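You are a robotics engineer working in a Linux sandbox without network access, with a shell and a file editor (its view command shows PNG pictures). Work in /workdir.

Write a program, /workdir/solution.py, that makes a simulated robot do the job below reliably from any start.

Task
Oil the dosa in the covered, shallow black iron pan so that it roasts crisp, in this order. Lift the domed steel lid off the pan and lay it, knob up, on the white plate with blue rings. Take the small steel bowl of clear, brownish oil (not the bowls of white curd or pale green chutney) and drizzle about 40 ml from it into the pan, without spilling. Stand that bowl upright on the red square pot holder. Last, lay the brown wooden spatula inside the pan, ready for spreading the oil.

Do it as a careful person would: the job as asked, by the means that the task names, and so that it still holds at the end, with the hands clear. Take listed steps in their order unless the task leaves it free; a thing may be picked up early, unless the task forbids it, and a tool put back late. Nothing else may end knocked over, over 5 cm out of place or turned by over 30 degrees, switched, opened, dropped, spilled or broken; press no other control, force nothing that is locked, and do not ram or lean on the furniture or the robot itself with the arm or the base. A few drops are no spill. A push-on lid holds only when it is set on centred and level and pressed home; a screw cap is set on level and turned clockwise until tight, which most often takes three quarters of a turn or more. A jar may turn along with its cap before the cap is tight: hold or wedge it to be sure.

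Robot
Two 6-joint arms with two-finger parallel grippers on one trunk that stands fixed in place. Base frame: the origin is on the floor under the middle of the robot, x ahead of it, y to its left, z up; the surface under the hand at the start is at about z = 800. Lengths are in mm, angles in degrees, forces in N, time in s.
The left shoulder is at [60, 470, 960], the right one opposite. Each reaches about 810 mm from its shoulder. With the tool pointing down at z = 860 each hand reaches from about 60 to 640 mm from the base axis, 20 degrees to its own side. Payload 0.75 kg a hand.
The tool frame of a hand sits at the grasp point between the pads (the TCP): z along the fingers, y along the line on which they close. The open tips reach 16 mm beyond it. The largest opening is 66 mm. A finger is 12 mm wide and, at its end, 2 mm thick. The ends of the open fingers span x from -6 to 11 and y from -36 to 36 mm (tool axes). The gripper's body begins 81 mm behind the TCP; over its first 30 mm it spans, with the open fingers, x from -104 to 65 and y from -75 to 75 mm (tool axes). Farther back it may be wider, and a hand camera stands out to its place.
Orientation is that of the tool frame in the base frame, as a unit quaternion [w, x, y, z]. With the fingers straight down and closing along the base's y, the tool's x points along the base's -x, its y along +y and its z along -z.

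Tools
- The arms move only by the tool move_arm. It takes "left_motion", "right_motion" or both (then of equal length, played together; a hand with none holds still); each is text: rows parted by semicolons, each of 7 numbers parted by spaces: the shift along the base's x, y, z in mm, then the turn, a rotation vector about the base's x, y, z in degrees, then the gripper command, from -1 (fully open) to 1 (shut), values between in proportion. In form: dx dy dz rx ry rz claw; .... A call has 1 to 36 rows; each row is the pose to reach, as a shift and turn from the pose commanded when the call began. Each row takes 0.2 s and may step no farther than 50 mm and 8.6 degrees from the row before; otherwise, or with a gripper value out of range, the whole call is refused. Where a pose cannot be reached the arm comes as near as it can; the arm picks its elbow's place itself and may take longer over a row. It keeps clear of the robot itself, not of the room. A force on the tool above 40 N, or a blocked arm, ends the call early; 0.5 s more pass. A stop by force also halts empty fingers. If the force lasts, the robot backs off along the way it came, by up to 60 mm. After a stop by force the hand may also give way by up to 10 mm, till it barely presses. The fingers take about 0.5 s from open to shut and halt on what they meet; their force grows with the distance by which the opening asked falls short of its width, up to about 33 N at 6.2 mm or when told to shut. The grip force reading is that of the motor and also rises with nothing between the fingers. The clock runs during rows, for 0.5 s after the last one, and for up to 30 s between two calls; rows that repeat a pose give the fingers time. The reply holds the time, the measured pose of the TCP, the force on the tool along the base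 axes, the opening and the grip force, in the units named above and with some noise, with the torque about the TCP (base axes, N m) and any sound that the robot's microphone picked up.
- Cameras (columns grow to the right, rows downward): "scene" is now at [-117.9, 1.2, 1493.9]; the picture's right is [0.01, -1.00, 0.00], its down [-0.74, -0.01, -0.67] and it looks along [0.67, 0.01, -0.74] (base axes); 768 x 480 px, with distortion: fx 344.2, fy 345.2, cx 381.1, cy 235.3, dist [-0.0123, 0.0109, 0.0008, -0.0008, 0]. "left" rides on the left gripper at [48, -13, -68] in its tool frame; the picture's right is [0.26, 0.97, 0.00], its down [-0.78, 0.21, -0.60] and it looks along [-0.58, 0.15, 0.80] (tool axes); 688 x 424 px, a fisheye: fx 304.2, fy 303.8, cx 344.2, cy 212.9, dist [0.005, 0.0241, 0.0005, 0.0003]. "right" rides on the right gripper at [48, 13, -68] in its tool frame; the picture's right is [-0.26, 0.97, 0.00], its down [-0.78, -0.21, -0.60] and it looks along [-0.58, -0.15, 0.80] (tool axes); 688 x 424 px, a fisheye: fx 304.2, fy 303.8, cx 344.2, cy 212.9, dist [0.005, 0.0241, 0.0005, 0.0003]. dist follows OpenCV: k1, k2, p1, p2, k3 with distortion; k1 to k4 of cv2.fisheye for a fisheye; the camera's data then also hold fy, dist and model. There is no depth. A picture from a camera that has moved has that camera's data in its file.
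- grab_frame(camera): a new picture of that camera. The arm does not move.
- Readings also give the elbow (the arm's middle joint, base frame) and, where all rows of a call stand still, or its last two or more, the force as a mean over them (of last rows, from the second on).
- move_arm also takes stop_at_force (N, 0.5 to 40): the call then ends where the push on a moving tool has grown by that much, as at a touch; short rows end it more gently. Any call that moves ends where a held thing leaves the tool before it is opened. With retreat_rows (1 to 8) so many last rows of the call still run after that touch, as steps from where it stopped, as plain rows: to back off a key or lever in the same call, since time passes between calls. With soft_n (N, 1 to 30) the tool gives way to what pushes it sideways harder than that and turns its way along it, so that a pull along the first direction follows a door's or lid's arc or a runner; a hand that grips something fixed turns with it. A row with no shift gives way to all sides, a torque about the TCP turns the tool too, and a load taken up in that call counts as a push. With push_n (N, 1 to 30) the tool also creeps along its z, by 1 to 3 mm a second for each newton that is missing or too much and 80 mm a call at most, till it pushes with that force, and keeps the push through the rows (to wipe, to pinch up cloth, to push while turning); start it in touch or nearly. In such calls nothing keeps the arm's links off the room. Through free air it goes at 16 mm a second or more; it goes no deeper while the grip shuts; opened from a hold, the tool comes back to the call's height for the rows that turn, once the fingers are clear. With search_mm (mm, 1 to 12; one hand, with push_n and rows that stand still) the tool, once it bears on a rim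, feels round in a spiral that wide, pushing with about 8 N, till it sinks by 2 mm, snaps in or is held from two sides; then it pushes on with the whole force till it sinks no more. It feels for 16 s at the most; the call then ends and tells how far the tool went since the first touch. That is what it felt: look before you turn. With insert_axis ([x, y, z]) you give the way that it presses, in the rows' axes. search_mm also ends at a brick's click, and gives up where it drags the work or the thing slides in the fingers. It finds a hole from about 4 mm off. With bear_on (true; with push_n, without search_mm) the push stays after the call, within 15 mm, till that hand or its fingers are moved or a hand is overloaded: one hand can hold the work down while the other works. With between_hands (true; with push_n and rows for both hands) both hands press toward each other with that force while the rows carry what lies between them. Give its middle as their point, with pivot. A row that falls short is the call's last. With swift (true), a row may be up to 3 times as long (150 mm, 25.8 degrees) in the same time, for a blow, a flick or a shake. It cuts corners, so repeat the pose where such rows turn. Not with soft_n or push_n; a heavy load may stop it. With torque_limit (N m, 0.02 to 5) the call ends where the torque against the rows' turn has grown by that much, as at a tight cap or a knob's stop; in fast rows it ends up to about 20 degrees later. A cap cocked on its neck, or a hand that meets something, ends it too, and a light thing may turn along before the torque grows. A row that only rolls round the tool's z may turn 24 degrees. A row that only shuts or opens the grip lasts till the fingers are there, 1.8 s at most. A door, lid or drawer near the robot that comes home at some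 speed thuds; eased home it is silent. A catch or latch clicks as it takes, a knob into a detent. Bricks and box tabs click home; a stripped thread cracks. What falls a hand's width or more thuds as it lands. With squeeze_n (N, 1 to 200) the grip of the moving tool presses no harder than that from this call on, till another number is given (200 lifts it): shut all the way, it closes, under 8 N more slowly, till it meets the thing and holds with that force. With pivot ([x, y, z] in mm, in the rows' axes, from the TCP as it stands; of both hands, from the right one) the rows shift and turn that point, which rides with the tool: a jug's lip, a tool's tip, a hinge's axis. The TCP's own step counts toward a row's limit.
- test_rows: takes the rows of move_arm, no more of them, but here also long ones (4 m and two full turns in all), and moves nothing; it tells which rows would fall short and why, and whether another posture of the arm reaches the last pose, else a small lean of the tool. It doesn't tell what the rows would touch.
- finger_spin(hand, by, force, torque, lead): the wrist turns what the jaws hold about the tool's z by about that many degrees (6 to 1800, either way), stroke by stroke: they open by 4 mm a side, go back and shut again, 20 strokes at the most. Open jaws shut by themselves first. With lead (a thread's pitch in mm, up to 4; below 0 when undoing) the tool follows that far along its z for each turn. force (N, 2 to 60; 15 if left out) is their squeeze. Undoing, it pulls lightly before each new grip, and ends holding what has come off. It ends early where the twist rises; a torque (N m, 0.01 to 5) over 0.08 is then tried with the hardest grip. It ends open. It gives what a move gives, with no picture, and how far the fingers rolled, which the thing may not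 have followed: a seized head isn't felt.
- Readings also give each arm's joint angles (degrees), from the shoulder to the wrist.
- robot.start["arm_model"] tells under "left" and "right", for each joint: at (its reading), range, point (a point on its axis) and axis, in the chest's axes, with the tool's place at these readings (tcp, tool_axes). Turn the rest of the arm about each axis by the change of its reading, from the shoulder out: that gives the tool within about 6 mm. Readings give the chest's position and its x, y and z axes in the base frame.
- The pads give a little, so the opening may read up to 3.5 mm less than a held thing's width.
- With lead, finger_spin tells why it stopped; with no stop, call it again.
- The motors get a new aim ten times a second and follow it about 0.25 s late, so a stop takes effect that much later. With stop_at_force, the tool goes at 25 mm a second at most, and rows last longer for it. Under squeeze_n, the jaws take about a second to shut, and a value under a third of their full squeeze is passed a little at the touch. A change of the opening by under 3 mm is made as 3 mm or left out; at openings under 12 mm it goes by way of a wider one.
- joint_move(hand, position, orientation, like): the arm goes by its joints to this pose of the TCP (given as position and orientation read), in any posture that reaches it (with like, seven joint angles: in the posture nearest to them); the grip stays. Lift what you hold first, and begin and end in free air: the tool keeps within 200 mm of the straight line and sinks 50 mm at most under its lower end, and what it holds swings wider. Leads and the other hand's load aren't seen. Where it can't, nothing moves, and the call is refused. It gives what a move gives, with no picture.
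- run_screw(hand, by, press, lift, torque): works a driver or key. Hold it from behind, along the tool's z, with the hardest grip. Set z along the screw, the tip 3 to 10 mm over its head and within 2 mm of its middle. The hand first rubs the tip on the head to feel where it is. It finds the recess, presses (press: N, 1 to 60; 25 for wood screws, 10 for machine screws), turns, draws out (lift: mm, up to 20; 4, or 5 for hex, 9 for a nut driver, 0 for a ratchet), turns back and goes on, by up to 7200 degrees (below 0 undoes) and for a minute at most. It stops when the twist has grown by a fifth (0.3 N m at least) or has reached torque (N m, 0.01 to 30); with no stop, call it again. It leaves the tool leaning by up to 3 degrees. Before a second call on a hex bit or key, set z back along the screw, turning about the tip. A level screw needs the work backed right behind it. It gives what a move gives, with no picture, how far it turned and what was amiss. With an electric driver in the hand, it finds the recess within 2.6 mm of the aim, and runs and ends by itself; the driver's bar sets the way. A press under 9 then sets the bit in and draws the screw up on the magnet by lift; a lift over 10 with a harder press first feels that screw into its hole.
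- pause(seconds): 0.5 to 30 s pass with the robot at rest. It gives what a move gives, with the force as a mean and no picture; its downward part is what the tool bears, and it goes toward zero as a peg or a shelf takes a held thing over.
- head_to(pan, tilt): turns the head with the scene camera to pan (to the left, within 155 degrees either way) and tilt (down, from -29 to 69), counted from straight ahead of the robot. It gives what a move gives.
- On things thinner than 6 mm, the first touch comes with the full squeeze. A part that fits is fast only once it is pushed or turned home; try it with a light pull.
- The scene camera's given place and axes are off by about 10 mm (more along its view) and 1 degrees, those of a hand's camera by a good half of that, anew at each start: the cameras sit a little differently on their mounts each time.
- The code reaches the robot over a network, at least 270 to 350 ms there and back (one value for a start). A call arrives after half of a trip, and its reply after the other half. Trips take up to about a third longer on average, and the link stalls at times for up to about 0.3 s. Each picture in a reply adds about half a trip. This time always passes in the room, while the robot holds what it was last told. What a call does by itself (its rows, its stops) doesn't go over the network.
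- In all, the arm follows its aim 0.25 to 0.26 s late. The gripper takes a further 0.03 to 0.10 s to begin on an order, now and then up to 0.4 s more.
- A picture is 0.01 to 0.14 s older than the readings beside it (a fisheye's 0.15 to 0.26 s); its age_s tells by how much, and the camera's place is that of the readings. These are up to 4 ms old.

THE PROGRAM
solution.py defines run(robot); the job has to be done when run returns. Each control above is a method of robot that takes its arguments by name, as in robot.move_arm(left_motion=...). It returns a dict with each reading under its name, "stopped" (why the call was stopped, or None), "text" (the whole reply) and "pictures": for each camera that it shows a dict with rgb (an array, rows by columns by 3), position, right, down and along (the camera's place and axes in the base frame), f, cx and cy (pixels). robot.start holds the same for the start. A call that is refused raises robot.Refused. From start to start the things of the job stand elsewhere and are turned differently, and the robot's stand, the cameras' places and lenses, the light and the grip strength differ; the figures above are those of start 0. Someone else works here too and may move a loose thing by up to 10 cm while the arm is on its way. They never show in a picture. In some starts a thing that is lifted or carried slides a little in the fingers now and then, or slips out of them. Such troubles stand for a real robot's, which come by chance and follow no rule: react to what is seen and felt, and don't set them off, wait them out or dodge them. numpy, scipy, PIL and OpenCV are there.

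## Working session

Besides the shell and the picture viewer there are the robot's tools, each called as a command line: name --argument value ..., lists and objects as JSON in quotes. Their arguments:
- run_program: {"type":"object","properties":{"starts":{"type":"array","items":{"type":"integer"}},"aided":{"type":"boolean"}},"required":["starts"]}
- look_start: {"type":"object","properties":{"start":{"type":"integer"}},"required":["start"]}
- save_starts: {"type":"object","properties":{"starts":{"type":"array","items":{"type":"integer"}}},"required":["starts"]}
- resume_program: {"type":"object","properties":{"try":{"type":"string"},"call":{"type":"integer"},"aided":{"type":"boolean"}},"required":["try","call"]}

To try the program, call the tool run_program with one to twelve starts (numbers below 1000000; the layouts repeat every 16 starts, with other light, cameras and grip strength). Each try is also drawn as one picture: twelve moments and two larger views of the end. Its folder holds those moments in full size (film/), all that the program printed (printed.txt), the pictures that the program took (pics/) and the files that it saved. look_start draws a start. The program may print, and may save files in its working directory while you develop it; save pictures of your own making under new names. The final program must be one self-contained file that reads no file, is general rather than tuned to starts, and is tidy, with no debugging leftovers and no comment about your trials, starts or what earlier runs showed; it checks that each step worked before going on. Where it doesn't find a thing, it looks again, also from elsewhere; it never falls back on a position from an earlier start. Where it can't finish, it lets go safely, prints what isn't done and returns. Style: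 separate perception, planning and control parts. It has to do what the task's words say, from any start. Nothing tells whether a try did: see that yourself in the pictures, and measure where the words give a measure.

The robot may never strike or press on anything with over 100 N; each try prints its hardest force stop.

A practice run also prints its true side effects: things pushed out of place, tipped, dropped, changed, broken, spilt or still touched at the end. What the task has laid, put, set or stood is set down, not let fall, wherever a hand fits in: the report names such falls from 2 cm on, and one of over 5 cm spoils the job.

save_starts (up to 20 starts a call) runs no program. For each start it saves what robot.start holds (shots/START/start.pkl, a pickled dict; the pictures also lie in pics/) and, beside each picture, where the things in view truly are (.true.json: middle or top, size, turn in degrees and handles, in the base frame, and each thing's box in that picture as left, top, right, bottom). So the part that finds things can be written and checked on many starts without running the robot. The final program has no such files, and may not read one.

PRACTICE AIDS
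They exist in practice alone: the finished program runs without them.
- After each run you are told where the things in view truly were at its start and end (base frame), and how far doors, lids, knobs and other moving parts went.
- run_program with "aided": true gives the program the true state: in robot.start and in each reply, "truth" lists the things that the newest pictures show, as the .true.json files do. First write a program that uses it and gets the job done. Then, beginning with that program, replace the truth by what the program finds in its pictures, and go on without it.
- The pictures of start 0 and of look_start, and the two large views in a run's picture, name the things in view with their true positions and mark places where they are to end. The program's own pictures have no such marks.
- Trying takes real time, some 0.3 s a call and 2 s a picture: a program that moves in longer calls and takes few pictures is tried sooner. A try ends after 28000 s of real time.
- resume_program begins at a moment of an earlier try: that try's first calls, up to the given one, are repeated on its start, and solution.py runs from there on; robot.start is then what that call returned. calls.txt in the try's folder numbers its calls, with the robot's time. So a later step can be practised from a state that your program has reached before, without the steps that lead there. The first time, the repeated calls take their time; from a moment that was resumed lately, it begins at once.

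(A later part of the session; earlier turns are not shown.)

```bash
cd /workdir && cat src/2b_things.py src/2c_oil.py src/3a_arm.py | grep -v '#DEV$'
```

```text
# --------------------------------------------------------------------------------------
# Perception: the things of the job
# --------------------------------------------------------------------------------------
COUNTER = 800.0
WORKTOP = (at_height([500, -40], COUNTER), (380, 680))  # the middle and reach of a full search
COUNTER_POINTS = shift_grid([180, 560, 0], [20, 20, 1]) + [400, 0, COUNTER]
PLATE_RADIUS = 130.0
LID_RADIUS, LID_HEIGHT = 116.0, 824.0
KNOB_RADIUS, KNOB_RISE = 16.8, 56.5
BOWL_RADIUS, BOWL_DEPTH = 47.5, 61.0
HOLDER_THICKNESS = 12.0
PAN_RIM = 826.0


def resampled(corners, count, density=(1, 1)):
    """Points on a closed polygon in the plane z = 0, spread with a density along x and along y."""
    corners = np.vstack([corners, corners[:1]])
    run = np.r_[0, np.cumsum(np.linalg.norm(np.diff(corners, axis=0) * density, axis=1))]
    at = np.linspace(0, run[-1], count, endpoint=False)
    return np.stack([np.interp(at, run, corners[:, 0]), np.interp(at, run, corners[:, 1]), 0 * at], 1)


def circle(radius, z=0.0, count=96):
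    return ring([0, 0, z], radius, count=count)[0]


def rounded_square(half, corner):
    points = circle(corner)
    return resampled((points + np.sign(points + 1e-6) * (half - corner))[:, :2], 96)


def mirrored(side):
    side = np.array(side, float)
    return resampled(np.vstack([side * [1, -1], side[::-1]]), 120, (1, 4))


class Thing(NamedTuple):
    """How a thing looks: its outline (anticlockwise) at its height, the turn after which that
    repeats, the image in which it is lighter than its ground, and a test of its colours.
    bulk encloses the whole thing."""
    name: str
    outline: np.ndarray
    height: float
    image: Callable
    looks_right: Callable
    contrast: float
    least_support: float = 0.5
    period: float = 0.0
    rounding: float = 0.0
    bulk: np.ndarray = None

    def known(self):
        """The thing close to where it is known to be: its outline then is enough."""
        return self._replace(looks_right=lambda view, pose: True, least_support=0.6)

    def edges(self, pose, eye=None):
        """The outline's points, tangents and inward directions, as it shows to an eye."""
        tangents = unit(np.gradient(self.outline, axis=0)) @ pose.R.T
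        points, inward = pose.out(self.outline), np.cross(pose.R[:, 2], tangents)
        if eye is not None:
            grazed = unit(np.cross(tangents, eye - points))
            points = points + self.rounding * (inward + grazed)
        return points, tangents, inward


def step_across(view, image, pose, inner, outer):
    return view.typical(image, pose.out(inner)) - view.typical(image, pose.out(outer))


def is_ringed_plate(view, pose):
    blueness = view.tint(BLUE, RED, 0.5)
    rings = max(step_across(view, blueness, pose, circle(r), circle(128 if r < 120 else 90))
                for r in range(98, 126, 2))
    return (step_across(view, view.shade(), pose, circle(114), circle(142)) > 0.8 and rings > 0.0
            and not has_knob(view, pose))


def has_knob(view, pose):
    return step_across(view, view.shade(), pose, circle(6, KNOB_RISE), circle(70, 25)) < -0.45


def crowns_dome(view, pose):
    """A dark knob with bright steel all round it."""
    dome, shade = pose.out(np.vstack([circle(50, -26), circle(70, -32)])), view.shade()
    return view.typical(shade, dome, 0.05) - view.typical(shade, pose.out(circle(7))) > 0.3


def is_red(view, pose):
    return step_across(view, view.tint(RED, GREEN), pose, circle(52), circle(100)) > 0.45


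def is_wooden(view, pose, least=0.08):
    """Browner along the handle than on either side of it."""
    handle, image = np.linspace([-75, 0, 0], [75, 0, 0], 30), brownness(view)
    return all(least < step_across(view, image, pose, handle, handle + [0, aside, 0]) < 0.6
               for aside in (-24, 24))


def is_polished(view, pose):
    """A bowl whose far rim glints, and whose outer wall mirrors the dark counter."""
    shade, heading = view.shade(), heading_of(view.pose.p - pose.p)
    near, far = arc(heading - 45, heading + 45), arc(heading + 130, heading + 230)
    return (max(step_across(view, shade, pose, r * far, 66 * far) for r in range(39, 54, 2)) > 0.55
            and step_across(view, shade, pose, circle(28), 43 * near - 28 * UP) > 0.35)


def holds_oil(view, pose):
    """Yellow-brown where the bowl's floor shows, yellower there than the far wall and the
    outside, and darker than curd or chutney would be."""
    nearer = unit(view.pose.p - pose.p) * [1, 1, 0]
    floor, far_wall, outside = (pose.p + circle(radius) + nearer * distance
                                for radius, distance in ((15, 28), (5, -46), (6, 80)))
    yellowness, shade = view.tint(RED, BLUE), view.shade()
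    plain = max(view.typical(yellowness, far_wall), view.typical(yellowness, outside))
    return (view.typical(yellowness, floor, 0.7) - plain > 0.06 and is_polished(view, pose)
            and abs(view.typical(view.tint(RED, GREEN), floor) - 0.1) < 0.25
            and view.typical(shade, pose.out(circle(30))) - view.typical(shade, COUNTER_POINTS) < 0.8)


def is_dosa(view, pose):
    return (step_across(view, view.tint(RED, BLUE), pose, circle(70), circle(110, 10)) > 0.2
            and step_across(view, view.tint(RED, GREEN), pose, circle(70), circle(110, 10)) < 0.45
            and step_across(view, view.shade(), pose, circle(70), circle(110, 10)) > 0.5)


def redness(view):
    """How much redder than the counter, up to the dull red of the pot holder's piping."""
    red, green = view.blurred(0.8)[..., RED], view.blurred(0.8)[..., GREEN]
    excess = red - green - view.typical(red - green, COUNTER_POINTS)
    return np.clip(excess / view.typical(green, COUNTER_POINTS), 0, 0.6)


def warmth(view):
    """How much redder than grey, which holds even where the counter and the wood glare."""
    red, rest = view.blurred(0.8)[..., RED], view.blurred(0.8)[..., GREEN:].mean(-1)
    return np.clip((red - rest) / view.typical(rest, COUNTER_POINTS), -1, 0.6)


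def brownness(view):
    """Reddish but not yellowish: wood stands out from the oiled dosa as well as from the pan."""
    return view.tint(RED, GREEN) - 0.22 * view.tint(GREEN, BLUE)


def darkness(view):
    return -view.shade()


def glints(view):
    """Thin bright lines, such as a steel rim, in the colour that the pot holder lacks."""
    return cv2.morphologyEx(np.log(view.blurred(0.6)[..., GREEN]), cv2.MORPH_TOPHAT, np.ones((5, 5)))


def outlined(view):
    """Brightness with every edge drawn light, so that a rim shows against a lighter ground too."""
    slopes = np.gradient(np.log(view.blurred(0.8)), axis=(0, 1))
    return view.shade() + 2 * np.sqrt(np.square(slopes).sum(0).mean(-1))


def whiteness(view):
    """Brightness without thin dark lines, such as the plate's rings."""
    return cv2.morphologyEx(view.shade(), cv2.MORPH_CLOSE,
                            cv2.getStructuringElement(cv2.MORPH_ELLIPSE, (7, 7)))


PLATE = Thing("plate", circle(PLATE_RADIUS), 823, whiteness, is_ringed_plate, 0.12, 0.6)
LID = Thing("lid", circle(LID_RADIUS), LID_HEIGHT, View.shade, has_knob, 0.08, 0.6)
KNOB = Thing("lid's knob", circle(KNOB_RADIUS, count=48), LID_HEIGHT + KNOB_RISE, darkness,
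             crowns_dome, 0.1, rounding=4.0,
             bulk=np.vstack([circle(LID_RADIUS + 3, -KNOB_RISE), circle(75, -25), circle(20, 3)]))
BOWL = Thing("oil bowl", circle(BOWL_RADIUS), COUNTER + BOWL_DEPTH, View.shade, holds_oil, 0.05, 0.4,
             bulk=np.vstack([circle(BOWL_RADIUS + 4), circle(44, -BOWL_DEPTH)]))
DOSA = Thing("pan with the dosa", circle(94), 806, View.shade, is_dosa, 0.12, 0.3)
HOLDER = Thing("pot holder", rounded_square(75, 38), 807, redness, is_red, 0.08, 0.7, period=90,
               rounding=4.0)
SPATULA = Thing("spatula",
                mirrored([(-113, 5), (-50, 6.5), (53, 7.5), (78, 16.5), (108, 19), (113, 15)]),
                807, warmth, is_wooden, 0.03, 0.65, period=360, rounding=5.0,
                bulk=box((-118, 118), (-22, 22), (-8, 8)))
LOOSE_BOWL = BOWL.known()._replace(image=outlined, contrast=0.13)  # its rim on any ground
STANDING_BOWL = BOWL.known()._replace(outline=circle(48.5), height=BOWL.height + HOLDER_THICKNESS,
                                      image=glints)
LAID_SPATULA = SPATULA._replace(height=820, image=brownness, contrast=0.02, least_support=0.55,
                                looks_right=partial(is_wooden, least=0.03))
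# Across the pan's rim the spatula's blade may be turned any way, so only its handle tells.
HANDLE = LAID_SPATULA._replace(outline=np.roll(SPATULA.outline, 60, 0)[32:-31], rounding=6.0,
                               least_support=0.45)
# What the head sees of them past the right hand.
HELD_BOWL = STANDING_BOWL._replace(outline=48.5 * arc(-20, 116, 2))
HELD_SPATULA = LAID_SPATULA.known()._replace(least_support=0.45)


def likely_places(view, image, thing, near, reach, yaw):
    """Places and turns at which a thing's outline matches the picture, seen from above."""
    step = 2.0
    half = int(np.abs(thing.outline).max() * 1.3 / step) + 2
    xs, ys = (np.arange(-r - half * step, r + half * step, step) for r in reach)
    places = np.stack(np.meshgrid(xs, ys, 0.0, indexing="ij"), -1)[:, :, 0] + near
    pixels = view.project(places)
    seen = cv2.erode(view.shows(pixels).astype(np.float32), np.ones((3, 3)))
    slopes = np.gradient(cv2.GaussianBlur(view.sample(image, pixels), (0, 0), 1.2))
    size = np.hypot(*slopes) + 1e-6
    layers = [slope * seen * np.tanh(size / (0.6 * thing.contrast)) / size for slope in slopes] + [seen]
    yaws = np.arange(0, max(thing.period, 1), 6.0) if yaw is None else yaw + np.arange(-24, 25, 4.0)
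    scores = []
    for each in yaws:
        points, _, inward = thing.edges(Pose(np.zeros(3), turn([0, 0, each])))
        cells = tuple(np.round(points[:, :2] / step).astype(int).T + half)
        sums = []
        for layer, weight in zip(layers, (inward[:, 0], inward[:, 1], 1.0)):
            kernel = np.zeros((2 * half + 1,) * 2, np.float32)
            np.add.at(kernel, cells, weight)
            sums.append(cv2.filter2D(layer, -1, kernel)[half:-half, half:-half])
        scores.append((sums[0] + sums[1]) / np.maximum(sums[2], 0.45 * len(points)))
    best = np.max(scores, 0)
    tops = (best > 0.15) & (best >= cv2.dilate(best, np.ones((3, 3))))
    places, best = places[half:-half, half:-half][tops], best[tops]
    turns = yaws[np.argmax(scores, 0)[tops]]
    return [Found(places[i], UP, best[i], turns[i]) for i in peaks(places, best, 400, 12.0)]


def fit_thing(view, image, thing, guess, reaches, tilt=2.0):
    """Fits a thing's outline. A hand's view tells its distance and tilt as well; from the head,
    its distance is better taken from the height at which it lies."""
    sight = unit(guess.centre - view.pose.p)
    spread = np.array([30, 30, 10, tilt, tilt, 5] if view.fisheye else [30, 30, 12, 0.3, 0.3, 5])

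    def placed(x):
        return Found(guess.centre + [x[0], x[1], 0] + x[2] * sight, turn([x[3], x[4], 0]) @ guess.axis,
                     0.0, guess.yaw + x[5] * (thing.period > 0), thing)

    x, support = fit_outline(view, image, lambda x: thing.edges(placed(x).pose, view.pose.p),
                             np.zeros(6), spread, reaches, thing.contrast)
    return placed(x * [1, 1, view.fisheye, 1, 1, 1])._replace(support=support, beyond=x[2])


def follow_up(view, thing, guess, reach, tilt=3.0):
    """The best fit of a thing near a guess in a hand's view; reach is across and along the sight."""
    sight = unit(guess.centre - view.pose.p)
    across = unit(np.cross(sight, guess.axis + [0.01, 0.0, 0.0]))
    distance = np.linalg.norm(guess.centre - view.pose.p)
    step = max(2.2 * distance / view.focal[0], reach[0] / 24)
    steps = [step, step, step * distance / np.abs(thing.outline).max()]
    shifts = shift_grid([reach[0], *reach], steps, np.stack([across, np.cross(sight, across), sight], 1))
    image = thing.image(view)
    coarse = cv2.GaussianBlur(image, (0, 0), 1.0)
    guesses = []
    for lean in (-tilt, 0, tilt):
        leaning = guess._replace(axis=turn(across * lean) @ guess.axis)
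        outline = [part[::2] for part in thing.edges(leaning.pose, view.pose.p)]
        scores = shift_scores(view, coarse, outline, shifts, thing.contrast)
        guesses += [leaning._replace(centre=guess.centre + shifts[i], support=scores[i])
                    for i in peaks(shifts, scores, 3, 3 * step)]
    guesses.sort(key=lambda found: -found.support)
    return max((fit_thing(view, image, thing, each, (5, 3.5, 2.5, 1.5), tilt) for each in guesses[:5]),
               key=lambda found: found.support)


def find(view, thing, near=WORKTOP[0], reach=WORKTOP[1], yaw=None):
    """The best place within reach of a point at which the picture shows a thing, or None. A hand's
    tilt distorts the view from above, so there the likeliest places are fitted untested."""
    image = thing.image(view)
    places = likely_places(view, image, thing, at_height(near, thing.height), reach, yaw)
    alike = (place for rank, place in enumerate(places)
             if (view.fisheye and rank < 2) or thing.looks_right(view, place.pose))
    reaches = (10, 6, 4, 2.5, 1.5) if view.fisheye else (5, 3, 2, 1.5)
    fits = [fit_thing(view, image, thing, place, reaches) for place in islice(alike, 6)]
    for found in sorted(fits, key=lambda fit: -fit.support):
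        if found.support >= thing.least_support and thing.looks_right(view, found.pose):
            return found
    return None


def nearer_than_stated(view):
    """How far the head's camera sits ahead of its stated place, by the sizes of lid and plate.
    Their bright edges make them look a little larger than they are."""
    ahead = 0.0
    for _ in range(2):
        moved = view.seen_from(view.pose.shifted(ahead * view.pose.R[:, 2]))
        errors = [found.beyond + 10 for found in (find(moved, LID), find(moved, PLATE)) if found]
        ahead -= np.mean(errors) if errors else 0.0
    return float(ahead)


# --------------------------------------------------------------------------------------
# Perception: the held bowl and the oil in it, seen from the side
# --------------------------------------------------------------------------------------
HELD_BOWL_SUPPORT = 0.54  # the least share of its outline that has to be found


def wall_radius(depth):
    """The bowl's outer radius at a depth under its rim."""
    return 44.5 - 0.082 * depth


def facing(bowl, eye):
    """The bowl's frame, with x toward an eye. The other hand's fingers are on its y side."""
    across = unit(np.cross(bowl.axis, eye - bowl.centre))
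    return Pose(bowl.centre, np.stack([np.cross(across, bowl.axis), across, bowl.axis], 1))


RIM_ARC, NEAR_ARC, HEEL_ARC, OIL_ARC = arc(-216, 56), arc(-60, 52), arc(-68, 60), arc(148, 236, 1.5)


def bowl_outline(bowl, eye):
    """Both edges of the bright rim, and the dark heel and sides against the dosa."""
    pose = facing(bowl, eye)
    eye = pose.into(eye)
    heel = HEEL_ARC * 37.0 - 48.9 * UP
    grazed = unit(np.cross(np.cross(UP, HEEL_ARC), eye - heel))
    parts = [(RIM_ARC * BOWL_RADIUS, np.cross(UP, RIM_ARC), -RIM_ARC),
             (NEAR_ARC * 44.6, np.cross(UP, NEAR_ARC), NEAR_ARC),
             (heel + 3.4 * grazed, np.cross(UP, HEEL_ARC), grazed)]
    for side, top in ((-1, 18), (1, 36)):
        depths = np.arange(top, 48, 3.0)[:, None]
        outward = toward(side * np.degrees(np.arccos(wall_radius(0) / max(eye[0], 50)))) + 0 * depths
        parts.append((outward * wall_radius(depths) - depths * UP, UP + 0 * depths, outward))
    points, tangents, light_side = map(np.vstack, zip(*parts))
    return pose.out(points), tangents @ pose.R.T, light_side @ pose.R.T


def fit_held_bowl(view, guess):
    def placed(x):
        return guess._replace(centre=guess.centre + x[:3], axis=turn([x[3], x[4], 0]) @ guess.axis)

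    x, support = fit_outline(view, view.shade(), lambda x: bowl_outline(placed(x), view.pose.p),
                             np.zeros(5), np.array([15, 15, 15, 8, 8]), (4, 3, 2, 1.5, 1.5), 0.05)
    return placed(x)._replace(support=support)


def find_held_bowl(view, pose, reach):
    """The bowl within reach of a pose, from which it may have turned if it has slid. Strong edges
    count extra, since the polished wall is full of weak ones."""
    def merit(found):
        outline = bowl_outline(found, view.pose.p)
        return found.support + shift_scores(view, view.shade(), outline, np.zeros((1, 3)), 0.2)[0]

    guess = Found(pose.p, pose.R[:, 2], 0.0)
    sight = unit(guess.centre - view.pose.p)
    across = unit(np.cross(sight, UP))
    axes = np.stack([across, np.cross(sight, across), sight], 1)
    shifts = shift_grid([reach] * 3, [1.5, 1.5, 5], axes)
    guesses = []
    for roll, pitch, _ in shift_grid([7, 15, 0], [7, 5, 1]):
        leaning = guess._replace(axis=turn(across * pitch + np.cross(UP, across) * roll) @ guess.axis)
        outline = [part[::3] for part in bowl_outline(leaning, view.pose.p)]
        scores = shift_scores(view, view.shade(1.3), outline, shifts, 0.12)
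        guesses += [leaning._replace(centre=guess.centre + shifts[i], support=scores[i])
                    for i in peaks(shifts, scores, 2, 6.0)]
    guesses.sort(key=lambda found: -found.support)
    return max((fit_held_bowl(view, each) for each in guesses[:8]), key=merit)


class WholeBowl(Thing):
    """The bowl with its wall and heel as well as its rim."""

    def edges(self, pose, eye=None):
        return bowl_outline(Found(pose.p, pose.R[:, 2], 0.0), eye)


def follow_loose_bowl(view, rim, guess, reach, tilt=3.0):
    """Once let go, the bowl may stand before the dosa or the plate, which look like its rim. Its
    whole shape is harder to mistake, so each edge of that counts for more. Where the dark wall is
    lost against the counter, a rim at the right height has to do."""
    whole = follow_up(view, WholeBowl(*BOWL), guess, reach, tilt)
    whole = whole._replace(thing=rim, support=whole.support + 0.1)
    if whole.support > 0.7:
        return whole
    part = follow_up(view, rim, guess, reach, tilt)
    return part if part.support > whole.support and abs((part.centre - guess.centre)[2]) < 22 else whole


def oil_line(pose, depth, up):
    """Where a surface with the normal up, at a depth on the bowl's axis, meets the far wall."""
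    up = up @ pose.R
    depths = (depth + wall_radius(depth) * (OIL_ARC @ up) / up[2])[:, None]
    points = OIL_ARC * (wall_radius(depths) - 0.7) - depths * UP
    return pose.out(points), np.cross(UP, OIL_ARC) @ pose.R.T, np.tile(pose.R[:, 2], (len(points), 1))


class Oil(NamedTuple):
    """The oil's surface: its depth under the middle of the rim, its normal, and how clearly
    the wall's colour changes there."""
    depth: float
    up: np.ndarray
    tinge: float


def find_oil(view, bowl):
    """Where the oil begins, the far wall turns green: less red and less blue at once. Deeper
    down it only turns browner. Brightness tells little, as the wall mirrors the room."""
    pose, tints = facing(bowl, view.pose.p), (view.tint(GREEN, RED), view.tint(GREEN, BLUE))

    def up(slope):
        return turn(slope * unit(pose.R[:, 0] * [1, 1, 0])) @ UP

    depths, guesses = np.arange(2, 52, 0.5), []
    for slope in np.arange(-6, 6.1, 1.5):
        pixels = view.project(np.array([oil_line(pose, depth, up(slope))[0] for depth in depths]))
        profiles = [np.mean(view.sample(tint, pixels), 1) for tint in tints]
        rise = np.min([profile[8:] - profile[:-8] for profile in profiles], 0)
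        guesses.append((rise.max(), depths[5 + np.argmax(rise)], slope))
    tinge, depth, slope = max(guesses)
    x = fit_outline(view, view.shade() - sum(tints), lambda x: oil_line(pose, depth + x[0], up(x[1])),
                    [0, slope], np.array([5.0, 3.0]), (2.5, 2, 2), 0.03)[0]
    return Oil(depth + x[0], up(x[1]), tinge)


# --------------------------------------------------------------------------------------
# Planning: the arm and its paths
# --------------------------------------------------------------------------------------
MAX_ROWS = 36
EMPTY_OPENING = 1.5
WAIST, SHOULDER, ELBOW = range(3)
# Paces: mean mm and degrees for each row.
BRISK, STEADY, GENTLE, CREEP = (28.0, 5.0), (14.0, 3.0), (6.0, 1.5), (2.5, 0.6)


class Arm:
    """The three joints that carry the wrist: waist, shoulder and elbow."""

    def __init__(self, start, name):
        model = start["arm_model"][name]
        shoulder, elbow, wrist = (np.array(model["point"][i], float) for i in (1, 3, 5))
        self.shoulder = shoulder + start["chest position"]
        self.upper = np.linalg.norm(elbow - shoulder)
        self.fore = np.linalg.norm(wrist - elbow)
        self.hand = np.linalg.norm(model["tcp"] - wrist)

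    def to_wrist(self, pose):
        return pose.out([0, 0, -self.hand]) - self.shoulder

    def spare(self, pose):
        """How much farther the wrist could stretch."""
        return self.upper + self.fore - np.linalg.norm(self.to_wrist(pose))

    def give(self, pose):
        """How far the soft joints let the hand be pushed up by a few newtons."""
        return float(np.interp(np.linalg.norm(self.to_wrist(pose)[:2]), [200, 450], [1.3, 3.5]))

    def bearing(self, point):
        return heading_of(point - self.shoulder)

    def angles(self, pose):
        """Heading, the upper arm's dip and the elbow's bend."""
        wrist = self.to_wrist(pose)
        a, b = self.upper, self.fore
        d = min(np.linalg.norm(wrist), a + b - 1e-3)
        dip = -np.arcsin(wrist[2] / np.linalg.norm(wrist)) - np.arccos((a*a + d*d - b*b) / (2*a*d))
        bend = np.arccos((d*d - a*a - b*b) / (2*a*b))
        return np.r_[heading_of(wrist), np.degrees([dip, bend])]

    def lead(self, pose, slack):
        """How far each joint's aim must lie ahead of it: friction and, at the shoulder, sag."""
        reach = np.linalg.norm(self.to_wrist(pose)[:2])
        play = np.array([0.15, np.interp(reach, [250, 600], [0.65, 1.1]), 0.25])
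        return play * slack - [0, np.interp(reach, [250, 600], [0.0, 0.7]), 0]

    def nudged(self, pose, by):
        """The pose after the three joints have turned a little."""
        heading, dip, _ = self.angles(pose)
        axis = toward(heading + 90)
        elbow = self.shoulder + turn(axis * dip) @ toward(heading) * self.upper
        pose = pose.turned(axis * by[2], elbow).turned(axis * by[1], self.shoulder)
        return pose.turned(UP * by[0], self.shoulder)

    def stroke(self, pose, joint, rise):
        """The pose after the shoulder or the elbow has raised the wrist, which keeps its y."""
        wrist = self.to_wrist(pose)
        way = self.to_wrist(self.nudged(pose, 0.1 * np.eye(3)[joint])) - wrist
        return pose.shifted(np.array([way[:2] @ wrist[:2] / wrist[0], 0, way[2]]) * rise / way[2])


def straight_path(start, goal, pace, pivot=(0, 0, 0)):
    """Poses that carry a point of the tool along a straight line, easing in and out."""
    a, b = start.out(pivot), goal.out(pivot)
    spin = turn_vector(goal.R @ start.R.T)
    count = int(max(np.linalg.norm(b - a) / pace[0], np.linalg.norm(spin) / pace[1])) + 1
    path = []
    for t in np.arange(1, count + 1) / count:
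        share = t - 0.6 * np.sin(2 * np.pi * t) / (2 * np.pi)
        R = turn(spin * share) @ start.R
        path.append(Pose(a + share * (b - a) - R @ np.asarray(pivot, float), R))
    return path
```

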